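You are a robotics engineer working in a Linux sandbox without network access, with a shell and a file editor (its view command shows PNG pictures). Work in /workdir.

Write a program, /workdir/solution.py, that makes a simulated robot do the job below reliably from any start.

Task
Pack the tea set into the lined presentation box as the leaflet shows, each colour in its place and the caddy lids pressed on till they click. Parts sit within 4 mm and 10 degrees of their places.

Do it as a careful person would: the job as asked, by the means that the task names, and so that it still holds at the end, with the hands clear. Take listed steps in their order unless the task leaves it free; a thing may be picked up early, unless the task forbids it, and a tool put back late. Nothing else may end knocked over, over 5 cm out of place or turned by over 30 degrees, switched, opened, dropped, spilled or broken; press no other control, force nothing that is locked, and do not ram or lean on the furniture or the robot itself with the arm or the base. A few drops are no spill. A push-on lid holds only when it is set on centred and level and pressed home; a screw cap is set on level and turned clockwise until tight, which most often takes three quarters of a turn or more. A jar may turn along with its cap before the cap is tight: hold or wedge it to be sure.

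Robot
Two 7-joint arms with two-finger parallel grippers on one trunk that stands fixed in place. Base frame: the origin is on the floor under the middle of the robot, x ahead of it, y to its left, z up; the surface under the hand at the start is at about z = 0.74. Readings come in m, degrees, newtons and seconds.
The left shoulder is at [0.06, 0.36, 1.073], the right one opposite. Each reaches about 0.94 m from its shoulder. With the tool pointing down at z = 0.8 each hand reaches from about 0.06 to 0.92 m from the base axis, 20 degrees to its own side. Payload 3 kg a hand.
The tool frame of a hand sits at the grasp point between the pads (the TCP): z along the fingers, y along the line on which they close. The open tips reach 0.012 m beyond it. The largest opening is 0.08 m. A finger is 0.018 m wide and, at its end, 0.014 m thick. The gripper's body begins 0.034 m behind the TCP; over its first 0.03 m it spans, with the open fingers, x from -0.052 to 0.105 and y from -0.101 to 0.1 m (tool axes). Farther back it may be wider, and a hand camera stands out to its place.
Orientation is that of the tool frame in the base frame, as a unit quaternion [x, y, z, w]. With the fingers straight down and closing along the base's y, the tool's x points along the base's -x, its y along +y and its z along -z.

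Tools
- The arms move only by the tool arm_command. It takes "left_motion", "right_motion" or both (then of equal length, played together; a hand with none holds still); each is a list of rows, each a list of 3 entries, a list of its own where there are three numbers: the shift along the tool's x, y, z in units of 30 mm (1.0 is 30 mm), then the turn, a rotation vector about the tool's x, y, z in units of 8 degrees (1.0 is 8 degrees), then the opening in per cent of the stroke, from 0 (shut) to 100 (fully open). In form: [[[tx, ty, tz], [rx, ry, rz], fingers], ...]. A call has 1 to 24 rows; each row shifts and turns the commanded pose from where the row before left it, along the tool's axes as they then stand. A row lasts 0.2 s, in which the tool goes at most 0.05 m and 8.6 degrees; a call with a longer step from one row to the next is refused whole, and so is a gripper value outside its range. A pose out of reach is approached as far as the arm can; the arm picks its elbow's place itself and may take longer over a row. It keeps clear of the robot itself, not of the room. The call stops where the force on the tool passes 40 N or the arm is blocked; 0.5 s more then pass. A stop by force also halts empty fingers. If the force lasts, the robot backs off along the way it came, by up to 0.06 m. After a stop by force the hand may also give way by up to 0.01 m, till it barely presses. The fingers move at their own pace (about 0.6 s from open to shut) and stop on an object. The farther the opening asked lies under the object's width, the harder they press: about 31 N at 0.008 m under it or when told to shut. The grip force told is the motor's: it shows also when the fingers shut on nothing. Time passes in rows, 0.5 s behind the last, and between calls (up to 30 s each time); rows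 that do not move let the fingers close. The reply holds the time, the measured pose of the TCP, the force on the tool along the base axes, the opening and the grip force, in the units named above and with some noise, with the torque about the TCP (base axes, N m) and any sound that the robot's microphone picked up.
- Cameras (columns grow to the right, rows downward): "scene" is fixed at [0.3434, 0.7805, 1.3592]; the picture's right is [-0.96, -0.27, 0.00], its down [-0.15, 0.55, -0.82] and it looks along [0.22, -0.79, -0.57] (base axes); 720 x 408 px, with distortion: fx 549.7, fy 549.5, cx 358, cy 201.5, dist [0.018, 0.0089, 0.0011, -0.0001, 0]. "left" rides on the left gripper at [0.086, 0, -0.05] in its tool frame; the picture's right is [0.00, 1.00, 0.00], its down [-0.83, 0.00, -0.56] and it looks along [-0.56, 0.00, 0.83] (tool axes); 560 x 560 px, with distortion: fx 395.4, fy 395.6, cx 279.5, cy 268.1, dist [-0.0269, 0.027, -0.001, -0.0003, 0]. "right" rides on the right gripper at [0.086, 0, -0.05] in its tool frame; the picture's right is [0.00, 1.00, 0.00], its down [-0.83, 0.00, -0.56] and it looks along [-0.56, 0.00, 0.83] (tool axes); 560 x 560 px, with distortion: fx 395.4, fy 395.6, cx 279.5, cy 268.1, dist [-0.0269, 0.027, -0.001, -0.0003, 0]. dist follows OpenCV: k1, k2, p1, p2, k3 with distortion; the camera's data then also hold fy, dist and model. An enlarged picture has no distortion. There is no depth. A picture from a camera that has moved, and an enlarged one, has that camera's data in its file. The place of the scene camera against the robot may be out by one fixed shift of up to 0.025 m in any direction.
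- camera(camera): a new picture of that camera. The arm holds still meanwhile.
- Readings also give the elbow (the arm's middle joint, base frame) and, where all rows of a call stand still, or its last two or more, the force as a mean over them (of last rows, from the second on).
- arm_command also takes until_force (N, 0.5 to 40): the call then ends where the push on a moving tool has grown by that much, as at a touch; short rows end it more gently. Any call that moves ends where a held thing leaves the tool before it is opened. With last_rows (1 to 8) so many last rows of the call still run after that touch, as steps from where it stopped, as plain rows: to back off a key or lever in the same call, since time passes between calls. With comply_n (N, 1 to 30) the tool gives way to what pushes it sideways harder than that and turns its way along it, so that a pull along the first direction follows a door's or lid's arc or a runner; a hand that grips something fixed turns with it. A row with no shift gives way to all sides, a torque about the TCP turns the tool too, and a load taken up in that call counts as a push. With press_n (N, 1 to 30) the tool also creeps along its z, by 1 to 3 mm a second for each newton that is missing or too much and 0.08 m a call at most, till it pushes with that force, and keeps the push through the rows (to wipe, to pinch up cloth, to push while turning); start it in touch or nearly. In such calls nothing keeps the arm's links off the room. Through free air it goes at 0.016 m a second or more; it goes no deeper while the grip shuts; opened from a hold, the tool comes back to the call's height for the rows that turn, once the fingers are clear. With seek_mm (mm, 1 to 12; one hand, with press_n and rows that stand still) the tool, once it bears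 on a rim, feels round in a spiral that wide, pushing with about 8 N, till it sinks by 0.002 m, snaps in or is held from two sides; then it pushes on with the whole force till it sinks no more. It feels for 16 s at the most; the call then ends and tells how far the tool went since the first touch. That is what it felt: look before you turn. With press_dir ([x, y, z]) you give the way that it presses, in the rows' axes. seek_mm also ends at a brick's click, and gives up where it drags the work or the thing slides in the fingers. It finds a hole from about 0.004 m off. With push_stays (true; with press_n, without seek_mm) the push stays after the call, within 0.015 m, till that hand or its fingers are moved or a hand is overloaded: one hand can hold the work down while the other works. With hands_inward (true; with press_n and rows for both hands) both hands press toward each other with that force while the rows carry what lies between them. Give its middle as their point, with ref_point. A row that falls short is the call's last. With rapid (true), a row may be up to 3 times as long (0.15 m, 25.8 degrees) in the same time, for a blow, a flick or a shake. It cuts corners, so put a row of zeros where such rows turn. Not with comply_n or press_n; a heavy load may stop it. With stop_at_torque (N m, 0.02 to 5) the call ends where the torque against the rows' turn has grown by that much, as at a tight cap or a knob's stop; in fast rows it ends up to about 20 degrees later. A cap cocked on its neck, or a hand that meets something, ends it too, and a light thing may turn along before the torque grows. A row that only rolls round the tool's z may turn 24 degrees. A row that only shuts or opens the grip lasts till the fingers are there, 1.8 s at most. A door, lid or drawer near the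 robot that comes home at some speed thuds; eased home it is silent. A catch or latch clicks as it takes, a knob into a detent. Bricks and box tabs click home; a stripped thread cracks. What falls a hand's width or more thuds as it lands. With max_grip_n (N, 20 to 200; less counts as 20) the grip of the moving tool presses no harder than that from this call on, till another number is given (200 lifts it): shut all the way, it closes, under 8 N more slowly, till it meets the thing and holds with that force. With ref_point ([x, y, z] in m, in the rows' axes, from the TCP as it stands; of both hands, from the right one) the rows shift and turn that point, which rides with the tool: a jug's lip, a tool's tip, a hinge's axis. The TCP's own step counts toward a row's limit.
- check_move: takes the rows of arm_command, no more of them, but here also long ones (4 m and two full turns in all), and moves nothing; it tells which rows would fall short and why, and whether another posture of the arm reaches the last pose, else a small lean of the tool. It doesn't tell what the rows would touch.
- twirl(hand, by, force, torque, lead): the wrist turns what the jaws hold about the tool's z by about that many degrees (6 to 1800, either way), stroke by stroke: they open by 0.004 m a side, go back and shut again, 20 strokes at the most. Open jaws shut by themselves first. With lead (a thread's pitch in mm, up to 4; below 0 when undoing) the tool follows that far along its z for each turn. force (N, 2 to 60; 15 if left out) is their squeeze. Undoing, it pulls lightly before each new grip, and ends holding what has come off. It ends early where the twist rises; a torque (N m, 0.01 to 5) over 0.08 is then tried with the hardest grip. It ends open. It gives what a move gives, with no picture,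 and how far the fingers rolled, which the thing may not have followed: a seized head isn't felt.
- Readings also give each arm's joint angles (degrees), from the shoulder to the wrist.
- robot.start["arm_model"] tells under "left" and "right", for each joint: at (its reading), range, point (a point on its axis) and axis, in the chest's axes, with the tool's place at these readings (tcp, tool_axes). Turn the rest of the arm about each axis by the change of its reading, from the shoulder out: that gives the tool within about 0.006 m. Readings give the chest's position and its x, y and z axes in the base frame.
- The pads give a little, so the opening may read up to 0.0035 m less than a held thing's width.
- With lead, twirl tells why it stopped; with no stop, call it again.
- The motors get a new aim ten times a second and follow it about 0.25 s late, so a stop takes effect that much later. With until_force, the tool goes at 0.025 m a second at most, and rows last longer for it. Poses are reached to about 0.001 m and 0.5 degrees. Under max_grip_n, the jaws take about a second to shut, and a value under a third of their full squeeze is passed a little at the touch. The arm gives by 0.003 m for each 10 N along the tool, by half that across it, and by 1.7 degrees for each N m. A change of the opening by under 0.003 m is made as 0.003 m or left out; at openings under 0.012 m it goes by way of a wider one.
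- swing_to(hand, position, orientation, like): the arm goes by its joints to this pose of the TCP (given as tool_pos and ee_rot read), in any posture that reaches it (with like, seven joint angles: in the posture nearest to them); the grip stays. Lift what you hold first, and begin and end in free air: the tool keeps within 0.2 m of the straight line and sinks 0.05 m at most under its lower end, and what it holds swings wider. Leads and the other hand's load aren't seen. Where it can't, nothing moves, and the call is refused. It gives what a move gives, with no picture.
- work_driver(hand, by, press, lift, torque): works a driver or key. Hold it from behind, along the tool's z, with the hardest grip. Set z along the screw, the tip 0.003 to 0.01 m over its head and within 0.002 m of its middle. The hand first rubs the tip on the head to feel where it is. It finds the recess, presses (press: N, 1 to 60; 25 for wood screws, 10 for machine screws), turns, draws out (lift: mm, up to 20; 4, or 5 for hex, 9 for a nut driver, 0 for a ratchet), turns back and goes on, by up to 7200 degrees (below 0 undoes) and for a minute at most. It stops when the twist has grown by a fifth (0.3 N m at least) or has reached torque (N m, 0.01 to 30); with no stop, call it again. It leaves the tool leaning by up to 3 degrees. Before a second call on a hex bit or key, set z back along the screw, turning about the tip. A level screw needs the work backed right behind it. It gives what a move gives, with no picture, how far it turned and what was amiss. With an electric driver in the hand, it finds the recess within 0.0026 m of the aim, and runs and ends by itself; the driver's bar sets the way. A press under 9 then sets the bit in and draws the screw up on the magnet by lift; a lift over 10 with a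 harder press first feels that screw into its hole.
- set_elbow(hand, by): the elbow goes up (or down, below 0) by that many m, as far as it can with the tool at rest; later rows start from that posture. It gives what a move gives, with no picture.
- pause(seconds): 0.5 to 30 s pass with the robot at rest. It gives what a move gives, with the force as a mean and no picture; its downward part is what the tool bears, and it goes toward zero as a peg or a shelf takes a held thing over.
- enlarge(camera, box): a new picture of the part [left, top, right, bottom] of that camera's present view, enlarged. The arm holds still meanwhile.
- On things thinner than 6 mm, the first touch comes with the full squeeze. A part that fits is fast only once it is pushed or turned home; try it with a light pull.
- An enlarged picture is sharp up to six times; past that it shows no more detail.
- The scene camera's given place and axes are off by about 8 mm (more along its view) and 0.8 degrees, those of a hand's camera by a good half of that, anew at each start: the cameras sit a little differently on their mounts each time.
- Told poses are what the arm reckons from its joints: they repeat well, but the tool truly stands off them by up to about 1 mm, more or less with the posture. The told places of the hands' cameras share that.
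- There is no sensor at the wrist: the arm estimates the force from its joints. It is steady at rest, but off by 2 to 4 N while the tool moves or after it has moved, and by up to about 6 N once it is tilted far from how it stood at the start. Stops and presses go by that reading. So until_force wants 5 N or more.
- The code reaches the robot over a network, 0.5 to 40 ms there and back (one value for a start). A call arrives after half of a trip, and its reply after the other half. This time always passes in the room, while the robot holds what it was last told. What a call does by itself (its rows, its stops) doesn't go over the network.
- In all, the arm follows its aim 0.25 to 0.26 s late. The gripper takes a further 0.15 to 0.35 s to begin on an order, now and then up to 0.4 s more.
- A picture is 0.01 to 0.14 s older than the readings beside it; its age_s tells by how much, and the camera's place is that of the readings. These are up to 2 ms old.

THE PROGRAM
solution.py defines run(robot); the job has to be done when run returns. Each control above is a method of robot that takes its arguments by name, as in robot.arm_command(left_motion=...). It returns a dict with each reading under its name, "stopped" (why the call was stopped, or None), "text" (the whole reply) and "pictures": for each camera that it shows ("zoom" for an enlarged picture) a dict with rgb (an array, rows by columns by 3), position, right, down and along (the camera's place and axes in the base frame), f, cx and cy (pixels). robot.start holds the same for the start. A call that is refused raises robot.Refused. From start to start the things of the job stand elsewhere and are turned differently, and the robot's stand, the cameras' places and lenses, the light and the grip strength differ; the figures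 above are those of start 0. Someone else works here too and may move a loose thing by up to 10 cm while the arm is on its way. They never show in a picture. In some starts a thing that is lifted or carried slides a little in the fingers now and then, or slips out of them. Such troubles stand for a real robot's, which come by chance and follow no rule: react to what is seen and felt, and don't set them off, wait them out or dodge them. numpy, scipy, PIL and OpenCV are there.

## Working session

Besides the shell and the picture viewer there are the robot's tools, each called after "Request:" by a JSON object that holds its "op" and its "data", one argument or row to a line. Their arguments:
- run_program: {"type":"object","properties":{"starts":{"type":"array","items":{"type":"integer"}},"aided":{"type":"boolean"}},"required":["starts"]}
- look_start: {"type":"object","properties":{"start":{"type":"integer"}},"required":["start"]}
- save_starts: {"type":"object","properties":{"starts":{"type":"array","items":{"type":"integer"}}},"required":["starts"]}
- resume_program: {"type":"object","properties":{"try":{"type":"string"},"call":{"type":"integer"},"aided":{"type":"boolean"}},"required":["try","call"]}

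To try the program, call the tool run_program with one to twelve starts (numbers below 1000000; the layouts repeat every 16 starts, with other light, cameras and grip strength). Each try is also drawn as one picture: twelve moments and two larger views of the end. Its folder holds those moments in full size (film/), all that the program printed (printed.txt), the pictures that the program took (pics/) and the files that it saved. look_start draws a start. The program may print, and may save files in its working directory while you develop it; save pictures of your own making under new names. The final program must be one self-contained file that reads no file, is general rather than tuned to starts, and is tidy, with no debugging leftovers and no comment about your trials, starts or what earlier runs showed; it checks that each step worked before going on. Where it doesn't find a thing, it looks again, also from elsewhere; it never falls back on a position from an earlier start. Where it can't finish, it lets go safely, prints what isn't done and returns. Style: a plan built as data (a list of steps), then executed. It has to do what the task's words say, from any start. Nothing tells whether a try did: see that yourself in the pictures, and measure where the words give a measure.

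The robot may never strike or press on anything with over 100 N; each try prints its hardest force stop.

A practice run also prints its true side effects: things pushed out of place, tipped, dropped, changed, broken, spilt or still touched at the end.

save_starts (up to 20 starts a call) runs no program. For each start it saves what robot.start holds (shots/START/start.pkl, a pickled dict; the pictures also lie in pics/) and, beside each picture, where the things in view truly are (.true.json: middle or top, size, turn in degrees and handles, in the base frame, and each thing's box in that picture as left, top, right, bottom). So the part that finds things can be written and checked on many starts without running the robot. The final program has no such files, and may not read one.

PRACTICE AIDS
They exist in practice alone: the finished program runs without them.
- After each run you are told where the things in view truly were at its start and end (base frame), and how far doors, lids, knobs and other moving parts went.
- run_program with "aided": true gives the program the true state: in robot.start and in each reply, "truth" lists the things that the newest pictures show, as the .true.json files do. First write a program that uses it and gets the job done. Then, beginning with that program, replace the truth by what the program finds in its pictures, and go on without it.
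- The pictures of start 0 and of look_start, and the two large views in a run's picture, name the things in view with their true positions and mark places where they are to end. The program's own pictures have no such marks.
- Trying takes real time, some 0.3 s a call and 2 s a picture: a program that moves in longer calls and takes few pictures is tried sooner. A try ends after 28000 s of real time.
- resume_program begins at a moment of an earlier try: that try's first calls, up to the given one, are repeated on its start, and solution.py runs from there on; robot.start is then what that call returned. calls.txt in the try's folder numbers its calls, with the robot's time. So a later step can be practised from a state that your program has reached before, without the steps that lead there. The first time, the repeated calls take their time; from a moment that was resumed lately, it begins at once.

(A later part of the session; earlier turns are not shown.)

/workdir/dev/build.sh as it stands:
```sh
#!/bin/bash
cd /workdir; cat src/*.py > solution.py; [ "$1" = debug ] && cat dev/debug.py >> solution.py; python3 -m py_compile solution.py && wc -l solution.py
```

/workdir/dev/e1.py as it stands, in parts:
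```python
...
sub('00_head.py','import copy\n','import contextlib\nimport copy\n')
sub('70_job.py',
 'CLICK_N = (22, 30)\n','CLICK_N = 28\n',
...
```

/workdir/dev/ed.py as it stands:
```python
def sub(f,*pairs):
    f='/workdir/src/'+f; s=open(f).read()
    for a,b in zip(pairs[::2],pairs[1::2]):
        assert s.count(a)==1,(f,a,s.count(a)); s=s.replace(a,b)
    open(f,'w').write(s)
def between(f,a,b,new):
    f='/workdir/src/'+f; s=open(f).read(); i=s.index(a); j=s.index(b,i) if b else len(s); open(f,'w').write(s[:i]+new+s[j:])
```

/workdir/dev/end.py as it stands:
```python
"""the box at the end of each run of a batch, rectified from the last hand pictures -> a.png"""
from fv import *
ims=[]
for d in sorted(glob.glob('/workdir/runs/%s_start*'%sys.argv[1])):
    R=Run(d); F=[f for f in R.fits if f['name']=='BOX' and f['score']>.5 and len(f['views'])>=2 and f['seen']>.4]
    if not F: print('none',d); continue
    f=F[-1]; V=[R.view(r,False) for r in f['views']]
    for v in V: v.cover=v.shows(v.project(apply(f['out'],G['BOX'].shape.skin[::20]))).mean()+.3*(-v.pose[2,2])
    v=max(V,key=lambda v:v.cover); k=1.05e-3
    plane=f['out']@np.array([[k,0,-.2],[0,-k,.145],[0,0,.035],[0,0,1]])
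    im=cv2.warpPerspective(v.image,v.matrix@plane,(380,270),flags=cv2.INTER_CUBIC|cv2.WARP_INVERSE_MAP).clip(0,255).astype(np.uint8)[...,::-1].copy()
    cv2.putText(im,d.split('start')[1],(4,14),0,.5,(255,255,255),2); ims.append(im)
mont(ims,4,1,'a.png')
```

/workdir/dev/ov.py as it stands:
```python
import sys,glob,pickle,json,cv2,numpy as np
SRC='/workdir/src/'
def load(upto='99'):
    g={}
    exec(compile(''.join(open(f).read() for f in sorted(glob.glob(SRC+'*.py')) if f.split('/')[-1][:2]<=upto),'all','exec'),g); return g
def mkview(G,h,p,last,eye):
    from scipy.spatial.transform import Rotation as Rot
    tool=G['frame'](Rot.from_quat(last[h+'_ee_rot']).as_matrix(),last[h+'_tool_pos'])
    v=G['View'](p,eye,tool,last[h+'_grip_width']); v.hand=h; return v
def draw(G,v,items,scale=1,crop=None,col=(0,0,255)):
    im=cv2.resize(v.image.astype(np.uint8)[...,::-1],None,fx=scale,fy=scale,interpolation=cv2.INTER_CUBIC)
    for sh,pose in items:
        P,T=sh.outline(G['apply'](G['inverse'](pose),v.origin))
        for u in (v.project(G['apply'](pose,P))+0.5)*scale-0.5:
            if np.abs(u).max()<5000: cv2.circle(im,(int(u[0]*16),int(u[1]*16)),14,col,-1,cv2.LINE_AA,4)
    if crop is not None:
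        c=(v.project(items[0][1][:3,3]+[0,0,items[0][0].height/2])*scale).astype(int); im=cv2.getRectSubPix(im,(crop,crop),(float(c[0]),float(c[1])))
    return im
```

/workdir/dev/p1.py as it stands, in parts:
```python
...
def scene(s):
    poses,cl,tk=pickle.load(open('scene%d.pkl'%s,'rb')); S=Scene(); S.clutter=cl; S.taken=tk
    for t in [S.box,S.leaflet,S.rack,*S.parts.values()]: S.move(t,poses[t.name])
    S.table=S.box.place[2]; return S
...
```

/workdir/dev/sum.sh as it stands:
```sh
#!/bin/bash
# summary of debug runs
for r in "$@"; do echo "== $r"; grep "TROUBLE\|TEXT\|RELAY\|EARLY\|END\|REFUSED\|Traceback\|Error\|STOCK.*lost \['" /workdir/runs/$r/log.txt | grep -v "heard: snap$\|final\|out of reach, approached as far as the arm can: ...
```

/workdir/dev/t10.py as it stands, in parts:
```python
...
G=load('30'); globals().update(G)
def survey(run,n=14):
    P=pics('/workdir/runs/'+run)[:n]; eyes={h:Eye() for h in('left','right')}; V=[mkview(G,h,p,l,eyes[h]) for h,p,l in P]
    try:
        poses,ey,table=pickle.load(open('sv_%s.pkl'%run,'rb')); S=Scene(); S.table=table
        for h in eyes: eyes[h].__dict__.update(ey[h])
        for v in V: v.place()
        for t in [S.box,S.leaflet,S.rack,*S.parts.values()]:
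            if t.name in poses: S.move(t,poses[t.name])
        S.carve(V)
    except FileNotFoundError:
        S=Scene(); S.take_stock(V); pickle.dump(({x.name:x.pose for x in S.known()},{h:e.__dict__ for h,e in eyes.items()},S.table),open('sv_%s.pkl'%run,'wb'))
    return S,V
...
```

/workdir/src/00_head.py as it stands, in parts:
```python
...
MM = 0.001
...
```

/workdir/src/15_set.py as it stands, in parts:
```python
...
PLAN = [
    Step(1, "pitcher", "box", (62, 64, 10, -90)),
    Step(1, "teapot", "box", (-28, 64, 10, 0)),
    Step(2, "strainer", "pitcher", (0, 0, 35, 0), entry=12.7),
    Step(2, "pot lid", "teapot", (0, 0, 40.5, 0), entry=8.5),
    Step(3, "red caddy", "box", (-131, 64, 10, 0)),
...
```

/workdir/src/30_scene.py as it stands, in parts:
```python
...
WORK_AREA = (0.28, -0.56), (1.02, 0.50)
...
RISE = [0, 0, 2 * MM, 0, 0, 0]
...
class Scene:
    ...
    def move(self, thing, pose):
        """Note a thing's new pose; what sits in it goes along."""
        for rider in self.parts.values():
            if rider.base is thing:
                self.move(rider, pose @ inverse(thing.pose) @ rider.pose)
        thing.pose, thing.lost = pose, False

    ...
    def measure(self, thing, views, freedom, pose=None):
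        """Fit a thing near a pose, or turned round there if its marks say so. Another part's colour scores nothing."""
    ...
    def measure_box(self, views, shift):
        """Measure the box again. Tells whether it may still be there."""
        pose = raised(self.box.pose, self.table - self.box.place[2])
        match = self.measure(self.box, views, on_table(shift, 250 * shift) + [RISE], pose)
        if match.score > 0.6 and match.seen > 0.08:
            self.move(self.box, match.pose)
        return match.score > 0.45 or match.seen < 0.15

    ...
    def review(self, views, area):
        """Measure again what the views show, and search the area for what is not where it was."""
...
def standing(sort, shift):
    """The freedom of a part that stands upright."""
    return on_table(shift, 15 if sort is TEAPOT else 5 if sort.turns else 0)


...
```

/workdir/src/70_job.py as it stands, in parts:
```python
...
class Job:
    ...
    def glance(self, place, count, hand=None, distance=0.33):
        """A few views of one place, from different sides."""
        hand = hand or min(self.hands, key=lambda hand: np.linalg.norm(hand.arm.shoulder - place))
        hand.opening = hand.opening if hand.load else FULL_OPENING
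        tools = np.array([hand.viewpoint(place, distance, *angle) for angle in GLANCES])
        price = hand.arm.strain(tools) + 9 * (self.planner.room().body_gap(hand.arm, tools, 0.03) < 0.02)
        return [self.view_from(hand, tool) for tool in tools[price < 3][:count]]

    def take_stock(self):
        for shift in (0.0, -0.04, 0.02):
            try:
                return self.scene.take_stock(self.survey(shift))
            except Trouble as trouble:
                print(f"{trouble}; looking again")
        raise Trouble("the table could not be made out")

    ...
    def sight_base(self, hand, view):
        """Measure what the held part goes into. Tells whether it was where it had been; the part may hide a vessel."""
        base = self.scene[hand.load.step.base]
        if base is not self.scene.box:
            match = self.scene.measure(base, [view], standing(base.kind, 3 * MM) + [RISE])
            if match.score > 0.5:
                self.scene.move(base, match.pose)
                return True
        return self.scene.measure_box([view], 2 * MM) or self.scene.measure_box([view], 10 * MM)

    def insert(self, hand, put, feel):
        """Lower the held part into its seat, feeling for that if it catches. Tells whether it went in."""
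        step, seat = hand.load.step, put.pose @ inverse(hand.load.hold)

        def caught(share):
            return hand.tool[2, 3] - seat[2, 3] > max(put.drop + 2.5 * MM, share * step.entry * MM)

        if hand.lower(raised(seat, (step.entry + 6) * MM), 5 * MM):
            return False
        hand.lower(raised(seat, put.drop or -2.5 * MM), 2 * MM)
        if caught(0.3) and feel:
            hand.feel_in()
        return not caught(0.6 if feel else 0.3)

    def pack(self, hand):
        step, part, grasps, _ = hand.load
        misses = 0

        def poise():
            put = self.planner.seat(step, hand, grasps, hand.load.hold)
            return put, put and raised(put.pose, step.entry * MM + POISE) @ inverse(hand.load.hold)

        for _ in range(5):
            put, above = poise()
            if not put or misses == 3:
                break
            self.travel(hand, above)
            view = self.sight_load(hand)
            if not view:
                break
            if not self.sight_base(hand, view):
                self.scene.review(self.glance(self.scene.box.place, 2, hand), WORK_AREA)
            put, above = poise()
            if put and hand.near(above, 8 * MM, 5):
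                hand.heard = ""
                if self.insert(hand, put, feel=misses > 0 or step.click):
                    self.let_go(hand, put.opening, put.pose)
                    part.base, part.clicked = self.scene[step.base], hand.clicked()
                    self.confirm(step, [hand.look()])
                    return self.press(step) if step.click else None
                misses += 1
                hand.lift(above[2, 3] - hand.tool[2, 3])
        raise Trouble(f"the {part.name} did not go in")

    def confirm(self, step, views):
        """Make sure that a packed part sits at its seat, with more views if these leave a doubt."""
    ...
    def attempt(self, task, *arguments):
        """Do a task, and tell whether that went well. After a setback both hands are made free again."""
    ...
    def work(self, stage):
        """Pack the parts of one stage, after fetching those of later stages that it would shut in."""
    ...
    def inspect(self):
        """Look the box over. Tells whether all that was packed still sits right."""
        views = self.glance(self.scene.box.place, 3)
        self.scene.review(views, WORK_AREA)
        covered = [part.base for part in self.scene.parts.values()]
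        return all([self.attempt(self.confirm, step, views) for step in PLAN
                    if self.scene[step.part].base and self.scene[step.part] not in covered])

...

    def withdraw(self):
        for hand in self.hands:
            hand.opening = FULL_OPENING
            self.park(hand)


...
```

```bash
cd /workdir/dev && export OMP_NUM_THREADS=1 OPENBLAS_NUM_THREADS=1 && python3 - <<'E'
from ed import *
between('70_job.py','''        """Measure what the held part goes into.''','''    def insert(''','''        """Measure what the held part goes into. Tells whether the view showed it where it had been."""
        base = self.scene[hand.load.step.base]
        if base is self.scene.box:
            return self.scene.measure_box([view], 2 * MM) or self.scene.measure_box([view], 10 * MM)
        match = self.scene.measure(base, [view], standing(base.kind, 3 * MM) + [RISE])
        if match.score > 0.5:
            self.scene.move(base, match.pose)
        return match.score > 0.5

    def seek_base(self, hand):
        """Look from farther off for the box, and for the vessel in it that is to take the held part."""
        views = self.glance(self.scene.box.place, 2, hand)
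        self.scene.review(views, WORK_AREA)
        for step in PLAN:
            if step.part == hand.load.step.base:
                self.confirm(step, views)

''')
sub('70_job.py','''        misses = 0

''','''        misses, sought = 0, False

''','''            if not self.sight_base(hand, view):
                self.scene.review(self.glance(self.scene.box.place, 2, hand), WORK_AREA)
''','''            if not self.sight_base(hand, view) and not sought:
                sought = True
                self.seek_base(hand)
''')
between('70_job.py','''        """Look the box over.''','''    def withdraw(''','''        """Look the box over; a part that does not sit right is due again."""
        views = self.glance(self.scene.box.place, 3)
        self.scene.review(views, WORK_AREA)
        covered = [part.base for part in self.scene.parts.values()]
        for step in PLAN:
            if self.scene[step.part].base and self.scene[step.part] not in covered:
                self.attempt(self.confirm, step, views)

    def execute(self):
        stages = sorted({step.stage for step in PLAN})
        self.take_stock()
        for _ in range(4):
            for stage in stages:
                self.work(stage)
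            self.inspect()
            if not any(map(self.due, stages)):
                break

''')
E
sed -i 's/def survey(run,n=14)/def survey(run,n=None)/; s/    P=pics(.\/workdir\/runs\/.+run)\[:n\]/    n=n or (14 if run<"019" else 18); P=pics("\/workdir\/runs\/"+run)[:n]/' t10.py; sed -n 4,6p t10.py | cut -c1-140; ./build.sh debug
```

```text
def survey(run,n=None):
    n=n or (14 if run<"019" else 18); P=pics("/workdir/runs/"+run)[:n]; eyes={h:Eye() for h in('left','right')}; V=[mkview(G,h,p,l,eyes[h]) 
    try:
2049 solution.py
```

```bash
cd /workdir/dev && export OMP_NUM_THREADS=1 OPENBLAS_NUM_THREADS=1 && python3 end.py 018 2>&1 | tail -2
```

```text
(no output)
```

View /workdir/dev/a.png

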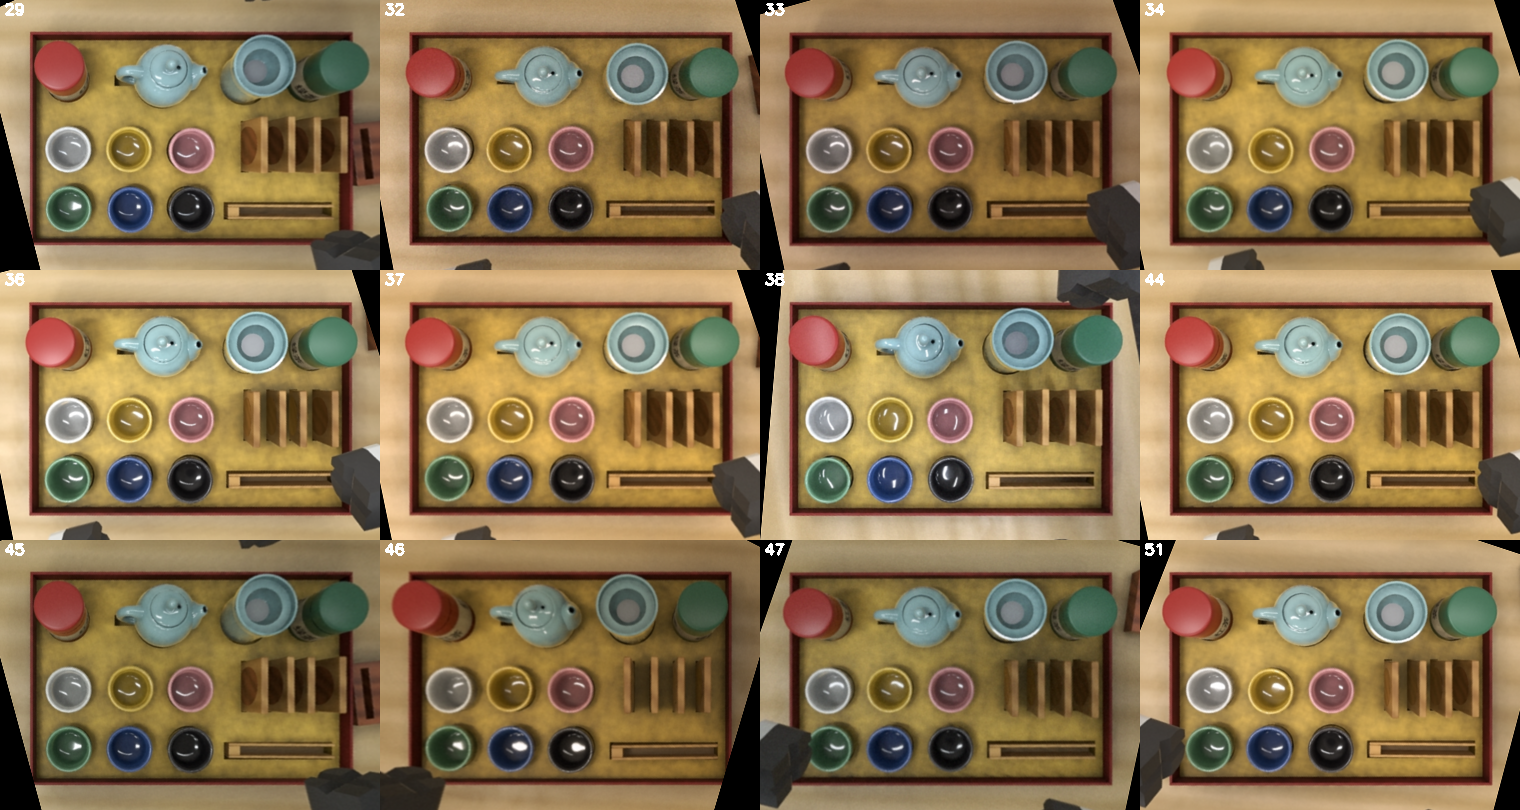

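Request:
{"op": "run_program", "data": {
  "starts": [63,50,67,62,40,39,41,42,43,49,48,52]
}}

```text
start 63: the program ran to its end; ended at 635 s after 330 calls; force stops 0; side effects: none; picture: runs/019_start63/film.png
truly, at the start (base frame, m): lined presentation box middle [0.63, -0.05, 0.759], turned -90.0 degrees; tasting cup middle [0.52, 0.255, 0.754], turned -37.0 degrees; tasting cup middle [0.445, 0.001, 0.754], turned 127.0 degrees; tasting cup middle [0.708, 0.245, 0.754], turned 90.0 degrees; tasting cup middle [0.426, 0.1, 0.754], turned 50.0 degrees; tasting cup middle [0.703, 0.173, 0.754], turned 95.0 degrees; tasting cup middle [0.619, 0.173, 0.754], turned 112.0 degrees; little teapot middle [0.787, 0.204, 0.765], turned -99.0 degrees; little teapot lid middle [0.886, 0.231, 0.754], turned 45.0 degrees; sharing pitcher middle [0.787, 0.053, 0.764], turned -168.0 degrees; tea strainer middle [0.858, -0.325, 0.75], turned 93.0 degrees; sample caddy middle [0.453, -0.324, 0.765], turned -19.0 degrees; sample caddy middle [0.47, -0.254, 0.765], turned 82.0 degrees; cup coaster middle [0.714, -0.271, 0.772], turned -98.0 degrees; cup coaster middle [0.711, -0.296, 0.772], turned -98.0 degrees; cup coaster middle [0.707, -0.321, 0.772], turned -98.0 degrees
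truly, at the end (base frame, m): lined presentation box middle [0.63, -0.05, 0.759], turned -90.0 degrees; tasting cup middle [0.618, 0.079, 0.764], turned 43.0 degrees; tasting cup middle [0.618, 0.015, 0.764], turned 117.0 degrees; tasting cup middle [0.618, -0.049, 0.764], turned 80.0 degrees; tasting cup middle [0.557, 0.078, 0.764], turned 10.0 degrees; tasting cup middle [0.557, 0.013, 0.764], turned 124.0 degrees; tasting cup middle [0.555, -0.051, 0.764], turned 22.0 degrees; little teapot middle [0.695, -0.016, 0.775], turned -86.0 degrees; little teapot lid middle [0.695, -0.022, 0.804], turned -90.0 degrees; sharing pitcher middle [0.696, -0.112, 0.774], turned -180.0 degrees; tea strainer middle [0.696, -0.112, 0.796], turned 94.0 degrees; sample caddy middle [0.694, 0.082, 0.775], turned -99.0 degrees; sample caddy middle [0.694, -0.181, 0.775], turned 72.0 degrees; cup coaster middle [0.623, -0.187, 0.777], turned -90.0 degrees; cup coaster middle [0.623, -0.162, 0.777], turned -90.0 degrees; cup coaster middle [0.622, -0.136, 0.777], turned -90.0 degrees
the pitcher slipped out of the fingers
The tea set is packed.

start 50: the program ran to its end; ended at 674 s after 350 calls; force stops 0; side effects: none; picture: runs/019_start50/film.png
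truly, at the start (base frame, m): lined presentation box middle [0.68, 0.05, 0.759], turned -90.0 degrees; tasting cup middle [0.689, 0.34, 0.754], turned 94.0 degrees; tasting cup middle [0.505, 0.306, 0.754], turned -113.0 degrees; tasting cup middle [0.775, 0.286, 0.754], turned -105.0 degrees; tasting cup middle [0.518, 0.079, 0.754], turned -142.0 degrees; tasting cup middle [0.415, 0.092, 0.754], turned 156.0 degrees; tasting cup middle [0.695, 0.264, 0.754], turned 92.0 degrees; little teapot middle [0.906, 0.369, 0.765], turned -5.0 degrees; little teapot lid middle [0.631, 0.278, 0.754], turned -13.0 degrees; sharing pitcher middle [0.843, 0.133, 0.764], turned -179.0 degrees; tea strainer middle [0.839, -0.002, 0.75], turned 94.0 degrees; sample caddy middle [0.655, -0.185, 0.765], turned -140.0 degrees; sample caddy middle [0.635, -0.278, 0.765], turned 103.0 degrees; cup coaster middle [0.748, -0.201, 0.772], turned -83.0 degrees; cup coaster middle [0.751, -0.226, 0.772], turned -83.0 degrees; cup coaster middle [0.754, -0.251, 0.772], turned -83.0 degrees
truly, at the end (base frame, m): lined presentation box middle [0.68, 0.05, 0.759], turned -90.0 degrees; tasting cup middle [0.669, 0.178, 0.764], turned -176.0 degrees; tasting cup middle [0.669, 0.115, 0.764], turned -124.0 degrees; tasting cup middle [0.669, 0.05, 0.764], turned -105.0 degrees; tasting cup middle [0.606, 0.177, 0.764], turned 178.0 degrees; tasting cup middle [0.607, 0.115, 0.764], turned 156.0 degrees; tasting cup middle [0.607, 0.051, 0.764], turned 52.0 degrees; little teapot middle [0.743, 0.083, 0.775], turned -90.0 degrees; little teapot lid middle [0.744, 0.076, 0.804], turned -89.0 degrees; sharing pitcher middle [0.745, -0.01, 0.774], turned -179.0 degrees; tea strainer middle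 [0.746, -0.01, 0.796], turned -15.0 degrees; sample caddy middle [0.744, 0.181, 0.775], turned -50.0 degrees; sample caddy middle [0.745, -0.08, 0.775], turned 53.0 degrees; cup coaster middle [0.672, -0.087, 0.777], turned -90.0 degrees; cup coaster middle [0.672, -0.061, 0.777], turned -90.0 degrees; cup coaster middle [0.672, -0.037, 0.777], turned 90.0 degrees
The tea set is packed.

start 67: the program ran to its end; ended at 828 s after 418 calls; force stops 0; side effects: none; picture: runs/019_start67/film.png
truly, at the start (base frame, m): lined presentation box middle [0.669, -0.047, 0.759], turned -87.0 degrees; tasting cup middle [0.424, 0.235, 0.754], turned 58.0 degrees; tasting cup middle [0.457, -0.072, 0.754], turned 173.0 degrees; tasting cup middle [0.574, 0.202, 0.754], turned -26.0 degrees; tasting cup middle [0.655, 0.27, 0.754], turned -70.0 degrees; tasting cup middle [0.748, 0.218, 0.754], turned 89.0 degrees; tasting cup middle [0.674, 0.188, 0.754], turned -155.0 degrees; little teapot middle [0.937, 0.239, 0.765], turned -105.0 degrees; little teapot lid middle [0.791, 0.284, 0.754], turned 109.0 degrees; sharing pitcher middle [0.846, -0.185, 0.764], turned 89.0 degrees; tea strainer middle [0.846, -0.087, 0.75], turned 88.0 degrees; sample caddy middle [0.612, -0.327, 0.765], turned -88.0 degrees; sample caddy middle [0.427, -0.235, 0.765], turned 52.0 degrees; cup coaster middle [0.779, -0.283, 0.772], turned -82.0 degrees; cup coaster middle [0.783, -0.307, 0.772], turned -82.0 degrees; cup coaster middle [0.786, -0.332, 0.772], turned -82.0 degrees
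truly, at the end (base frame, m): lined presentation box middle [0.669, -0.047, 0.759], turned -87.0 degrees; tasting cup middle [0.651, 0.081, 0.764], turned 155.0 degrees; tasting cup middle [0.654, 0.017, 0.764], turned 173.0 degrees; tasting cup middle [0.658, -0.047, 0.764], turned 45.0 degrees; tasting cup middle [0.588, 0.076, 0.764], turned -111.0 degrees; tasting cup middle [0.592, 0.013, 0.764], turned 19.0 degrees; tasting cup middle [0.594, -0.05, 0.764], turned 116.0 degrees; little teapot middle [0.732, -0.01, 0.776], turned -89.0 degrees; little teapot lid middle [0.733, -0.018, 0.805], turned -89.0 degrees; sharing pitcher middle [0.739, -0.106, 0.774], turned 179.0 degrees; tea strainer middle [0.739, -0.106, 0.796], turned -38.0 degrees; sample caddy middle [0.726, 0.088, 0.775], turned -28.0 degrees; sample caddy middle [0.741, -0.174, 0.775], turned 122.0 degrees; cup coaster middle [0.668, -0.184, 0.777], turned -87.0 degrees; cup coaster middle [0.668, -0.159, 0.777], turned -87.0 degrees; cup coaster middle [0.666, -0.135, 0.777], turned -87.0 degrees
the scoop is not where it was
the scoop is not where it was
the scoop is not where it was
the scoop is not where it was
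Not done: scoop

start 62: the program ran to its end; ended at 683 s after 341 calls; force stops 0; side effects: none; picture: runs/019_start62/film.png
truly, at the start (base frame, m): lined presentation box middle [0.629, -0.042, 0.759], turned -88.0 degrees; tasting cup middle [0.9, 0.225, 0.754], turned -108.0 degrees; tasting cup middle [0.455, 0.079, 0.754], turned 102.0 degrees; tasting cup middle [0.382, 0.257, 0.754], turned 27.0 degrees; tasting cup middle [0.571, 0.178, 0.754], turned -89.0 degrees; tasting cup middle [0.655, 0.178, 0.754], turned 141.0 degrees; tasting cup middle [0.374, 0.127, 0.754], turned -45.0 degrees; little teapot middle [0.76, 0.235, 0.765], turned -28.0 degrees; little teapot lid middle [0.644, 0.253, 0.754], turned -17.0 degrees; sharing pitcher middle [0.797, 0.009, 0.764], turned 179.0 degrees; tea strainer middle [0.79, -0.107, 0.75], turned 90.0 degrees; sample caddy middle [0.574, -0.334, 0.765], turned 112.0 degrees; sample caddy middle [0.496, -0.322, 0.765], turned -62.0 degrees; cup coaster middle [0.735, -0.305, 0.772], turned -92.0 degrees; cup coaster middle [0.734, -0.33, 0.772], turned -92.0 degrees; cup coaster middle [0.733, -0.355, 0.772], turned -92.0 degrees
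truly, at the end (base frame, m): lined presentation box middle [0.629, -0.042, 0.759], turned -88.0 degrees; tasting cup middle [0.612, 0.085, 0.764], turned 143.0 degrees; tasting cup middle [0.615, 0.022, 0.764], turned 132.0 degrees; tasting cup middle [0.617, -0.042, 0.764], turned 16.0 degrees; tasting cup middle [0.551, 0.082, 0.764], turned 171.0 degrees; tasting cup middle [0.554, 0.02, 0.764], turned 171.0 degrees; tasting cup middle [0.554, -0.045, 0.764], turned -95.0 degrees; little teapot middle [0.69, -0.006, 0.775], turned -89.0 degrees; little teapot lid middle [0.691, -0.013, 0.804], turned -86.0 degrees; sharing pitcher middle [0.697, -0.102, 0.774], turned -180.0 degrees; tea strainer middle [0.698, -0.102, 0.796], turned 90.0 degrees; sample caddy middle [0.688, 0.091, 0.775], turned 172.0 degrees; sample caddy middle [0.696, -0.171, 0.775], turned -62.0 degrees; cup coaster middle [0.625, -0.179, 0.777], turned -89.0 degrees; cup coaster middle [0.623, -0.155, 0.777], turned -88.0 degrees; cup coaster middle [0.624, -0.129, 0.777], turned 92.0 degrees
The tea set is packed.

start 40: the program ran to its end; ended at 687 s after 362 calls; force stops 0; side effects: none; picture: runs/019_start40/film.png
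truly, at the start (base frame, m): lined presentation box middle [0.63, 0.0, 0.759], turned -90.0 degrees; tasting cup middle [0.493, 0.304, 0.754], turned -120.0 degrees; tasting cup middle [0.578, 0.304, 0.754], turned 73.0 degrees; tasting cup middle [0.762, 0.274, 0.754], turned 110.0 degrees; tasting cup middle [0.39, 0.119, 0.754], turned 55.0 degrees; tasting cup middle [0.468, 0.116, 0.754], turned -104.0 degrees; tasting cup middle [0.582, 0.221, 0.754], turned -12.0 degrees; little teapot middle [0.853, 0.279, 0.765], turned -106.0 degrees; little teapot lid middle [0.69, 0.231, 0.754], turned 107.0 degrees; sharing pitcher middle [0.789, 0.038, 0.764], turned 160.0 degrees; tea strainer middle [0.8, -0.04, 0.75], turned 90.0 degrees; sample caddy middle [0.423, -0.014, 0.765], turned 62.0 degrees; sample caddy middle [0.374, -0.142, 0.765], turned 58.0 degrees; cup coaster middle [0.633, -0.253, 0.772], turned -92.0 degrees; cup coaster middle [0.632, -0.278, 0.772], turned -92.0 degrees; cup coaster middle [0.631, -0.303, 0.772], turned -92.0 degrees
truly, at the end (base frame, m): lined presentation box middle [0.63, 0.0, 0.759], turned -90.0 degrees; tasting cup middle [0.619, 0.129, 0.764], turned -140.0 degrees; tasting cup middle [0.619, 0.064, 0.764], turned 62.0 degrees; tasting cup middle [0.618, 0.0, 0.764], turned 119.0 degrees; tasting cup middle [0.556, 0.128, 0.764], turned 55.0 degrees; tasting cup middle [0.556, 0.064, 0.764], turned -105.0 degrees; tasting cup middle [0.557, 0.0, 0.764], turned -42.0 degrees; little teapot middle [0.694, 0.034, 0.775], turned -89.0 degrees; little teapot lid middle [0.695, 0.026, 0.804], turned -93.0 degrees; sharing pitcher middle [0.695, -0.063, 0.774], turned -179.0 degrees; tea strainer middle [0.695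, -0.063, 0.796], turned -15.0 degrees; sample caddy middle [0.695, 0.132, 0.775], turned 142.0 degrees; sample caddy middle [0.695, -0.131, 0.775], turned 107.0 degrees; cup coaster middle [0.621, -0.138, 0.777], turned -90.0 degrees; cup coaster middle [0.622, -0.111, 0.777], turned -90.0 degrees; bamboo tea scoop middle [0.553, -0.098, 0.76], turned -90.0 degrees
the scoop did not go in
The tea set is packed.

start 39: the program ran to its end; ended at 760 s after 380 calls; force stops 0; side effects: none; picture: runs/019_start39/film.png
truly, at the start (base frame, m): lined presentation box middle [0.632, -0.1, 0.759], turned -90.0 degrees; tasting cup middle [0.333, 0.086, 0.754], turned 46.0 degrees; tasting cup middle [0.586, 0.146, 0.754], turned -45.0 degrees; tasting cup middle [0.404, -0.011, 0.754], turned 11.0 degrees; tasting cup middle [0.475, 0.111, 0.754], turned 180.0 degrees; tasting cup middle [0.696, 0.122, 0.754], turned 116.0 degrees; tasting cup middle [0.46, -0.09, 0.754], turned -24.0 degrees; little teapot middle [0.837, 0.189, 0.765], turned 51.0 degrees; little teapot lid middle [0.782, 0.056, 0.754], turned -159.0 degrees; sharing pitcher middle [0.797, -0.03, 0.764], turned -73.0 degrees; tea strainer middle [0.465, -0.251, 0.75], turned 18.0 degrees; sample caddy middle [0.526, -0.386, 0.765], turned 170.0 degrees; sample caddy middle [0.391, -0.366, 0.765], turned -73.0 degrees; cup coaster middle [0.663, -0.31, 0.772], turned -81.0 degrees; cup coaster middle [0.667, -0.334, 0.772], turned -81.0 degrees; cup coaster middle [0.671, -0.359, 0.772], turned -81.0 degrees
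truly, at the end (base frame, m): lined presentation box middle [0.622, -0.104, 0.759], turned -90.0 degrees; tasting cup middle [0.61, -0.039, 0.764], turned -5.0 degrees; tasting cup middle [0.611, -0.104, 0.764], turned 0.0 degrees; tasting cup middle [0.548, -0.04, 0.764], turned 145.0 degrees; tasting cup middle [0.549, -0.104, 0.764], turned -45.0 degrees; little teapot middle [0.687, -0.069, 0.776], turned -91.0 degrees; little teapot lid middle [0.687, -0.076, 0.805], turned -90.0 degrees; sharing pitcher middle [0.687, -0.165, 0.774], turned -180.0 degrees; tea strainer middle [0.688, -0.165, 0.796], turned 47.0 degrees; sample caddy middle [0.687, -0.234, 0.775], turned -53.0 degrees; cup coaster middle [0.613, -0.242, 0.777], turned -90.0 degrees; cup coaster middle [0.614, -0.216, 0.777], turned -90.0 degrees; cup coaster middle [0.614, -0.191, 0.777], turned 90.0 degrees; cup coaster middle [0.614, -0.167, 0.777], turned 91.0 degrees; bamboo tea scoop middle [0.544, -0.204, 0.76], turned -90.0 degrees; sample caddy lid middle [0.687, -0.234, 0.804], turned 56.0 degrees
the black cup could not be gripped
the coaster 1 does not sit right
The tea set is packed.

start 41: the program ran to its end; ended at 744 s after 383 calls; force stops 0; side effects: none; picture: runs/019_start41/film.png
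truly, at the start (base frame, m): lined presentation box middle [0.63, 0.1, 0.759], turned -90.0 degrees; tasting cup middle [0.786, 0.153, 0.754], turned -27.0 degrees; tasting cup middle [0.384, 0.188, 0.754], turned 96.0 degrees; tasting cup middle [0.64, 0.398, 0.754], turned 132.0 degrees; tasting cup middle [0.409, 0.098, 0.754], turned -78.0 degrees; tasting cup middle [0.534, 0.335, 0.754], turned -140.0 degrees; tasting cup middle [0.69, 0.316, 0.754], turned -109.0 degrees; little teapot middle [0.826, 0.4, 0.765], turned 57.0 degrees; little teapot lid middle [0.461, 0.176, 0.754], turned -111.0 degrees; sharing pitcher middle [0.795, 0.252, 0.764], turned 166.0 degrees; tea strainer middle [0.858, -0.185, 0.75], turned -116.0 degrees; sample caddy middle [0.476, 0.02, 0.765], turned -88.0 degrees; sample caddy middle [0.511, -0.153, 0.765], turned -167.0 degrees; cup coaster middle [0.722, -0.146, 0.772], turned -98.0 degrees; cup coaster middle [0.719, -0.171, 0.772], turned -98.0 degrees; cup coaster middle [0.716, -0.196, 0.772], turned -98.0 degrees
truly, at the end (base frame, m): lined presentation box middle [0.638, 0.103, 0.759], turned -88.0 degrees; tasting cup middle [0.622, 0.231, 0.764], turned 35.0 degrees; tasting cup middle [0.624, 0.167, 0.764], turned -42.0 degrees; tasting cup middle [0.627, 0.102, 0.764], turned 136.0 degrees; tasting cup middle [0.56, 0.23, 0.764], turned -27.0 degrees; tasting cup middle [0.562, 0.165, 0.764], turned 141.0 degrees; tasting cup middle [0.563, 0.1, 0.764], turned -177.0 degrees; little teapot middle [0.701, 0.138, 0.775], turned -88.0 degrees; little teapot lid middle [0.701, 0.132, 0.804], turned -88.0 degrees; sharing pitcher middle [0.704, 0.042, 0.774], turned -178.0 degrees; tea strainer middle [0.704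, 0.043, 0.796], turned -114.0 degrees; sample caddy middle [0.699, 0.236, 0.775], turned -57.0 degrees; sample caddy middle [0.706, -0.025, 0.775], turned 135.0 degrees; cup coaster middle [0.634, -0.035, 0.784], turned -90.0 degrees; cup coaster middle [0.633, -0.009, 0.777], turned -88.0 degrees; cup coaster middle [0.633, 0.014, 0.777], turned 92.0 degrees
The tea set is packed.

start 42: the program ran to its end; ended at 604 s after 322 calls; force stops 0; side effects: none; picture: runs/019_start42/film.png
truly, at the start (base frame, m): lined presentation box middle [0.63, 0.0, 0.759], turned -90.0 degrees; tasting cup middle [0.437, 0.126, 0.754], turned -138.0 degrees; tasting cup middle [0.449, 0.236, 0.754], turned -76.0 degrees; tasting cup middle [0.679, 0.258, 0.754], turned 86.0 degrees; tasting cup middle [0.562, 0.22, 0.754], turned -9.0 degrees; tasting cup middle [0.773, 0.215, 0.754], turned -104.0 degrees; tasting cup middle [0.603, 0.303, 0.754], turned 0.0 degrees; little teapot middle [0.88, 0.3, 0.765], turned -80.0 degrees; little teapot lid middle [0.793, 0.145, 0.754], turned -115.0 degrees; sharing pitcher middle [0.8, 0.064, 0.764], turned -179.0 degrees; tea strainer middle [0.787, -0.099, 0.75], turned 93.0 degrees; sample caddy middle [0.372, -0.125, 0.765], turned -4.0 degrees; cup coaster middle [0.597, -0.217, 0.772], turned -89.0 degrees; cup coaster middle [0.598, -0.242, 0.772], turned -89.0 degrees; cup coaster middle [0.598, -0.267, 0.772], turned -89.0 degrees; cup coaster middle [0.599, -0.292, 0.772], turned -89.0 degrees
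truly, at the end (base frame, m): lined presentation box middle [0.63, 0.001, 0.759], turned -90.0 degrees; tasting cup middle [0.62, 0.129, 0.764], turned -55.0 degrees; tasting cup middle [0.618, 0.064, 0.764], turned -67.0 degrees; tasting cup middle [0.619, 0.0, 0.764], turned 92.0 degrees; tasting cup middle [0.558, 0.129, 0.764], turned 10.0 degrees; tasting cup middle [0.557, 0.066, 0.764], turned -95.0 degrees; tasting cup middle [0.557, 0.001, 0.764], turned -11.0 degrees; little teapot middle [0.694, 0.035, 0.775], turned -89.0 degrees; little teapot lid middle [0.696, 0.029, 0.804], turned -90.0 degrees; sharing pitcher middle [0.695, -0.061, 0.774], turned -180.0 degrees; tea strainer middle [0.695, -0.061, 0.796], turned 103.0 degrees; sample caddy middle [0.695, 0.132, 0.775], turned 36.0 degrees; sample caddy middle [0.695, -0.13, 0.775], turned -77.0 degrees; cup coaster middle [0.622, -0.137, 0.777], turned -90.0 degrees; cup coaster middle [0.622, -0.112, 0.777], turned -90.0 degrees; cup coaster middle [0.622, -0.086, 0.777], turned -90.0 degrees
The tea set is packed.

start 43: the program ran to its end; ended at 676 s after 344 calls; force stops 0; side effects: none; picture: runs/019_start43/film.png
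truly, at the start (base frame, m): lined presentation box middle [0.68, -0.05, 0.759], turned -90.0 degrees; tasting cup middle [0.62, 0.156, 0.754], turned 91.0 degrees; tasting cup middle [0.528, -0.144, 0.754], turned -179.0 degrees; tasting cup middle [0.764, 0.272, 0.754], turned 10.0 degrees; tasting cup middle [0.658, 0.227, 0.754], turned -161.0 degrees; tasting cup middle [0.745, 0.179, 0.754], turned 81.0 degrees; little teapot middle [0.853, 0.239, 0.765], turned 71.0 degrees; little teapot lid middle [0.833, 0.096, 0.754], turned 92.0 degrees; sharing pitcher middle [0.84, 0.006, 0.764], turned 106.0 degrees; tea strainer middle [0.838, -0.115, 0.75], turned 95.0 degrees; sample caddy middle [0.522, 0.091, 0.765], turned 125.0 degrees; sample caddy middle [0.584, -0.32, 0.765], turned -85.0 degrees; cup coaster middle [0.762, -0.252, 0.772], turned -87.0 degrees; cup coaster middle [0.763, -0.277, 0.772], turned -87.0 degrees; cup coaster middle [0.764, -0.302, 0.772], turned -87.0 degrees; cup coaster middle [0.765, -0.327, 0.772], turned -87.0 degrees
truly, at the end (base frame, m): lined presentation box middle [0.68, -0.05, 0.759], turned -90.0 degrees; tasting cup middle [0.668, 0.077, 0.764], turned 33.0 degrees; tasting cup middle [0.669, 0.015, 0.764], turned -79.0 degrees; tasting cup middle [0.669, -0.05, 0.764], turned 9.0 degrees; tasting cup middle [0.605, 0.077, 0.764], turned 157.0 degrees; tasting cup middle [0.606, 0.014, 0.764], turned 92.0 degrees; tasting cup middle [0.606, -0.051, 0.764], turned -56.0 degrees; little teapot middle [0.745, -0.015, 0.775], turned -92.0 degrees; little teapot lid middle [0.744, -0.022, 0.805], turned -92.0 degrees; sharing pitcher middle [0.746, -0.111, 0.774], turned 179.0 degrees; tea strainer middle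 [0.746, -0.112, 0.796], turned 55.0 degrees; sample caddy middle [0.744, 0.081, 0.775], turned 174.0 degrees; sample caddy middle [0.745, -0.18, 0.775], turned -144.0 degrees; cup coaster middle [0.672, -0.186, 0.777], turned -90.0 degrees; cup coaster middle [0.672, -0.162, 0.777], turned -90.0 degrees; cup coaster middle [0.672, -0.136, 0.777], turned 90.0 degrees
The tea set is packed.

start 49: the program ran to its end; ended at 691 s after 346 calls; force stops 0; side effects: none; picture: runs/019_start49/film.png
truly, at the start (base frame, m): lined presentation box middle [0.691, 0.045, 0.759], turned -90.0 degrees; tasting cup middle [0.522, 0.086, 0.754], turned 163.0 degrees; tasting cup middle [0.499, 0.341, 0.754], turned -54.0 degrees; tasting cup middle [0.704, 0.351, 0.754], turned 114.0 degrees; tasting cup middle [0.462, 0.185, 0.754], turned -92.0 degrees; tasting cup middle [0.786, 0.268, 0.754], turned -27.0 degrees; tasting cup middle [0.489, -0.053, 0.754], turned -126.0 degrees; little teapot middle [0.9, 0.34, 0.765], turned 135.0 degrees; little teapot lid middle [0.573, 0.297, 0.754], turned -94.0 degrees; sharing pitcher middle [0.847, 0.149, 0.764], turned 173.0 degrees; tea strainer middle [0.905, -0.248, 0.75], turned 47.0 degrees; sample caddy middle [0.618, -0.22, 0.765], turned -74.0 degrees; sample caddy middle [0.474, -0.277, 0.765], turned -169.0 degrees; cup coaster middle [0.769, -0.222, 0.772], turned -102.0 degrees; cup coaster middle [0.763, -0.246, 0.772], turned -102.0 degrees; cup coaster middle [0.758, -0.271, 0.772], turned -102.0 degrees
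truly, at the end (base frame, m): lined presentation box middle [0.692, 0.045, 0.759], turned -91.0 degrees; tasting cup middle [0.682, 0.174, 0.764], turned -108.0 degrees; tasting cup middle [0.681, 0.108, 0.764], turned -64.0 degrees; tasting cup middle [0.68, 0.046, 0.764], turned 124.0 degrees; tasting cup middle [0.619, 0.174, 0.764], turned -133.0 degrees; tasting cup middle [0.619, 0.11, 0.764], turned -37.0 degrees; tasting cup middle [0.618, 0.046, 0.764], turned -136.0 degrees; little teapot middle [0.756, 0.08, 0.775], turned -89.0 degrees; little teapot lid middle [0.755, 0.074, 0.804], turned -90.0 degrees; sharing pitcher middle [0.757, -0.018, 0.774], turned 179.0 degrees; tea strainer middle [0.757, -0.017, 0.796], turned -18.0 degrees; sample caddy middle [0.756, 0.176, 0.775], turned -94.0 degrees; sample caddy middle [0.755, -0.085, 0.775], turned 131.0 degrees; cup coaster middle [0.682, -0.092, 0.777], turned -90.0 degrees; cup coaster middle [0.682, -0.066, 0.777], turned -90.0 degrees; cup coaster middle [0.683, -0.044, 0.777], turned 89.0 degrees
the teapot did not go in
The tea set is packed.

start 48: the program ran to its end; ended at 767 s after 389 calls; force stops 0; side effects: none; picture: runs/019_start48/film.png
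truly, at the start (base frame, m): lined presentation box middle [0.685, 0.054, 0.759], turned -89.0 degrees; tasting cup middle [0.586, 0.305, 0.754], turned 178.0 degrees; tasting cup middle [0.669, 0.343, 0.754], turned 99.0 degrees; tasting cup middle [0.427, 0.256, 0.754], turned 124.0 degrees; tasting cup middle [0.764, 0.277, 0.754], turned 84.0 degrees; tasting cup middle [0.528, -0.057, 0.754], turned 177.0 degrees; little teapot middle [0.863, 0.345, 0.765], turned -167.0 degrees; little teapot lid middle [0.846, 0.233, 0.754], turned 108.0 degrees; sharing pitcher middle [0.844, 0.126, 0.764], turned -174.0 degrees; tea strainer middle [0.85, 0.01, 0.75], turned 90.0 degrees; sample caddy middle [0.477, -0.299, 0.765], turned -88.0 degrees; sample caddy middle [0.553, -0.298, 0.765], turned 145.0 degrees; cup coaster middle [0.75, -0.174, 0.772], turned -80.0 degrees; cup coaster middle [0.755, -0.199, 0.772], turned -80.0 degrees; cup coaster middle [0.759, -0.223, 0.772], turned -80.0 degrees; cup coaster middle [0.764, -0.248, 0.772], turned -80.0 degrees
truly, at the end (base frame, m): lined presentation box middle [0.685, 0.054, 0.759], turned -89.0 degrees; tasting cup middle [0.671, 0.182, 0.764], turned -15.0 degrees; tasting cup middle [0.674, 0.118, 0.764], turned 169.0 degrees; tasting cup middle [0.674, 0.053, 0.764], turned 169.0 degrees; tasting cup middle [0.61, 0.182, 0.764], turned -115.0 degrees; tasting cup middle [0.611, 0.116, 0.764], turned 4.0 degrees; tasting cup middle [0.61, 0.054, 0.764], turned 116.0 degrees; little teapot middle [0.748, 0.09, 0.775], turned -89.0 degrees; little teapot lid middle [0.749, 0.084, 0.804], turned -91.0 degrees; sharing pitcher middle [0.75, -0.006, 0.774], turned -178.0 degrees; tea strainer middle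 [0.75, -0.006, 0.796], turned -170.0 degrees; sample caddy middle [0.748, 0.186, 0.775], turned -28.0 degrees; sample caddy middle [0.752, -0.075, 0.775], turned -155.0 degrees; cup coaster middle [0.68, -0.083, 0.777], turned -89.0 degrees; cup coaster middle [0.679, -0.058, 0.777], turned 91.0 degrees; cup coaster middle [0.68, -0.033, 0.777], turned -89.0 degrees
the teapot is not where it was
The tea set is packed.

start 52: the program ran to its end; ended at 823 s after 433 calls; force stops 0; side effects: none; picture: runs/019_start52/film.png
truly, at the start (base frame, m): lined presentation box middle [0.68, 0.05, 0.759], turned -90.0 degrees; tasting cup middle [0.646, 0.36, 0.754], turned 33.0 degrees; tasting cup middle [0.432, 0.247, 0.754], turned -170.0 degrees; tasting cup middle [0.732, 0.35, 0.754], turned -136.0 degrees; tasting cup middle [0.522, 0.269, 0.754], turned 161.0 degrees; tasting cup middle [0.838, 0.199, 0.754], turned 70.0 degrees; tasting cup middle [0.457, 0.082, 0.754], turned -158.0 degrees; little teapot middle [0.834, 0.305, 0.765], turned -75.0 degrees; little teapot lid middle [0.939, 0.351, 0.754], turned -95.0 degrees; sharing pitcher middle [0.845, 0.097, 0.764], turned 7.0 degrees; tea strainer middle [0.84, -0.009, 0.75], turned 99.0 degrees; sample caddy middle [0.7, -0.244, 0.765], turned -176.0 degrees; sample caddy middle [0.81, -0.315, 0.765], turned 179.0 degrees; cup coaster middle [0.781, -0.171, 0.772], turned -87.0 degrees; cup coaster middle [0.782, -0.196, 0.772], turned -87.0 degrees; cup coaster middle [0.784, -0.221, 0.772], turned -87.0 degrees
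truly, at the end (base frame, m): lined presentation box middle [0.68, 0.05, 0.759], turned -90.0 degrees; tasting cup middle [0.669, 0.179, 0.764], turned 73.0 degrees; tasting cup middle [0.668, 0.114, 0.764], turned -106.0 degrees; tasting cup middle [0.669, 0.049, 0.764], turned -146.0 degrees; tasting cup middle [0.605, 0.178, 0.764], turned 122.0 degrees; tasting cup middle [0.605, 0.116, 0.764], turned 60.0 degrees; tasting cup middle [0.607, 0.05, 0.764], turned -148.0 degrees; little teapot middle [0.745, 0.085, 0.775], turned -91.0 degrees; little teapot lid middle [0.746, 0.078, 0.804], turned -91.0 degrees; sharing pitcher middle [0.746, -0.012, 0.774], turned 180.0 degrees; tea strainer middle [0.748, -0.012, 0.796], turned 0.0 degrees; sample caddy middle [0.745, 0.181, 0.775], turned -116.0 degrees; sample caddy middle [0.743, -0.081, 0.775], turned -157.0 degrees; cup coaster middle [0.673, -0.087, 0.777], turned -90.0 degrees; cup coaster middle [0.673, -0.062, 0.777], turned -90.0 degrees; cup coaster middle [0.672, -0.036, 0.777], turned -90.0 degrees
the red lid slipped out of the fingers
the white cup could not be gripped
the scoop did not go in
The tea set is packed.
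```

```bash
cd /workdir/dev; N=14 W=140 ./sum.sh 019_start{41,39,67,63,52,40} | grep -v END; grep "CHOOSE coaster\|STOCK" /workdir/runs/019_start41/log.txt | cut -c1-140
```

```text
== 019_start41
  38   49.4 STOCK 27s table 0.74 lost ['yellow cup'] box [0.6302, 0.1001, 0.74]
 345  671.0    TEXT the right tool went since the first touch: [0.0048, 0.0007, -0.0098]
== 019_start39
 237  462.6 !! TROUBLE the black cup could not be gripped
 274  551.9    TEXT the right tool went since the first touch: [-0.003, -0.0016, -0.0096]
 284  564.8 !! TROUBLE the coaster 1 does not sit right
 348  690.1 == CHOOSE scoop right RELAY price 17.3 [0.8, -0.3, 0.763] [90.0, 0.0, -16.0] open 28.0 rough 3.0s
== 019_start67
  51  103.3 == CHOOSE teapot left RELAY price 18.7 [0.924, 0.23, 0.77] [-173.0, -36.0, 10.0] open 80.0 rough 0.4s
 324  626.8 == CHOOSE scoop right RELAY price 29.5 [0.941, -0.373, 0.77] [168.0, -35.0, 0.0] open 0.0 rough 0.5s
 340  659.4 == CHOOSE scoop right RELAY price 26.3 [0.921, -0.37, 0.77] [168.0, -30.0, -0.0] open 0.0 rough 0.6s
 356  693.1 == CHOOSE scoop right RELAY price 27.9 [0.913, -0.369, 0.77] [168.0, -30.0, 0.0] open 0.0 rough 1.3s
 359  705.7 !! TROUBLE the scoop is not where it was
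 367  717.8 == CHOOSE scoop right RELAY price 27.9 [0.912, -0.369, 0.77] [168.0, -30.0, -0.0] open 0.0 rough 1.3s
 370  725.6 !! TROUBLE the scoop is not where it was
 378  737.7 == CHOOSE scoop right RELAY price 27.9 [0.912, -0.369, 0.77] [168.0, -30.0, 0.0] open 0.0 rough 1.0s
 381  745.2 !! TROUBLE the scoop is not where it was
 389  757.4 == CHOOSE scoop right RELAY price 27.9 [0.913, -0.369, 0.77] [168.0, -30.0, 0.0] open 0.0 rough 1.2s
 392  764.9 !! TROUBLE the scoop is not where it was
 400  777.0 == CHOOSE scoop right RELAY price 27.9 [0.913, -0.369, 0.77] [168.0, -30.0, -0.0] open 0.0 rough 1.2s
 416  812.4 STOCK 8s table 0.74 lost ['scoop'] box [0.6699, -0.0466, 0.7403]
== 019_start63
  45   94.7    TEXT stopped in row 4 (left hand): the held thing left the tool; the commanded pose is now the measured one
  45   94.7 !! TROUBLE the pitcher slipped out of the fingers
== 019_start52
  38   49.7 == EARLY strainer right RELAY price 10.1 [0.839, -0.01, 0.763] [190.0, -21.0, -0.0] open 74.0  0.4s
  52  102.5 == CHOOSE pitcher left RELAY price 7.0 [0.845, 0.096, 0.781] [-14.0, 14.0, -0.0] open 68.0  0.5s
 110  214.5 == CHOOSE pot lid left RELAY price 12.2 [0.939, 0.35, 0.77] [-186.0, -38.0, 0.0] open 26.5  0.3s
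 139  275.2 == CHOOSE red caddy right RELAY price 4.5 [0.7, -0.245, 0.782] [-0.0, -0.0, 0.0] open 64.0  0.1s
 190  379.6    TEXT stopped in row 5 (left hand): the held thing left the tool; the commanded pose is now the measured one
 190  379.6 !! TROUBLE the red lid slipped out of the fingers
 257  505.2 !! TROUBLE the white cup could not be gripped
 401  760.5 !! TROUBLE the scoop did not go in
== 019_start40
 310  585.6 == CHOOSE scoop right RELAY price 21.7 [0.803, -0.174, 0.765] [134.0, -27.0, -0.0] open 76.0 rough 2.2s
 334  632.2 !! TROUBLE the scoop did not go in
  38   49.4 STOCK 27s table 0.74 lost ['yellow cup'] box [0.6302, 0.1001, 0.74]
 201  367.1 STOCK 4s table 0.74 lost [] box [0.6309, 0.1003, 0.7398]
 298  563.2 == CHOOSE coaster 2 right direct price 5.5 [0.716, -0.196, 0.797] [172.0, -0.0, 0.0] open 10.6  0.3s
 315  602.8 == CHOOSE coaster 3 right direct price 6.6 [0.72, -0.171, 0.795] [82.0, -0.0, 0.0] open 70.0  0.6s
 329  626.4 == CHOOSE coaster 4 right direct price 2.3 [0.723, -0.146, 0.797] [172.0, -0.0, 0.0] open 17.0  0.3s
 349  675.8 == CHOOSE coaster 1 left direct price 13.4 [0.713, -0.22, 0.805] [-188.0, -33.0, -0.0] open 17.0  0.4s
 381  735.8 STOCK 0s table 0.74 lost [] box [0.6391, 0.103, 0.74]
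```

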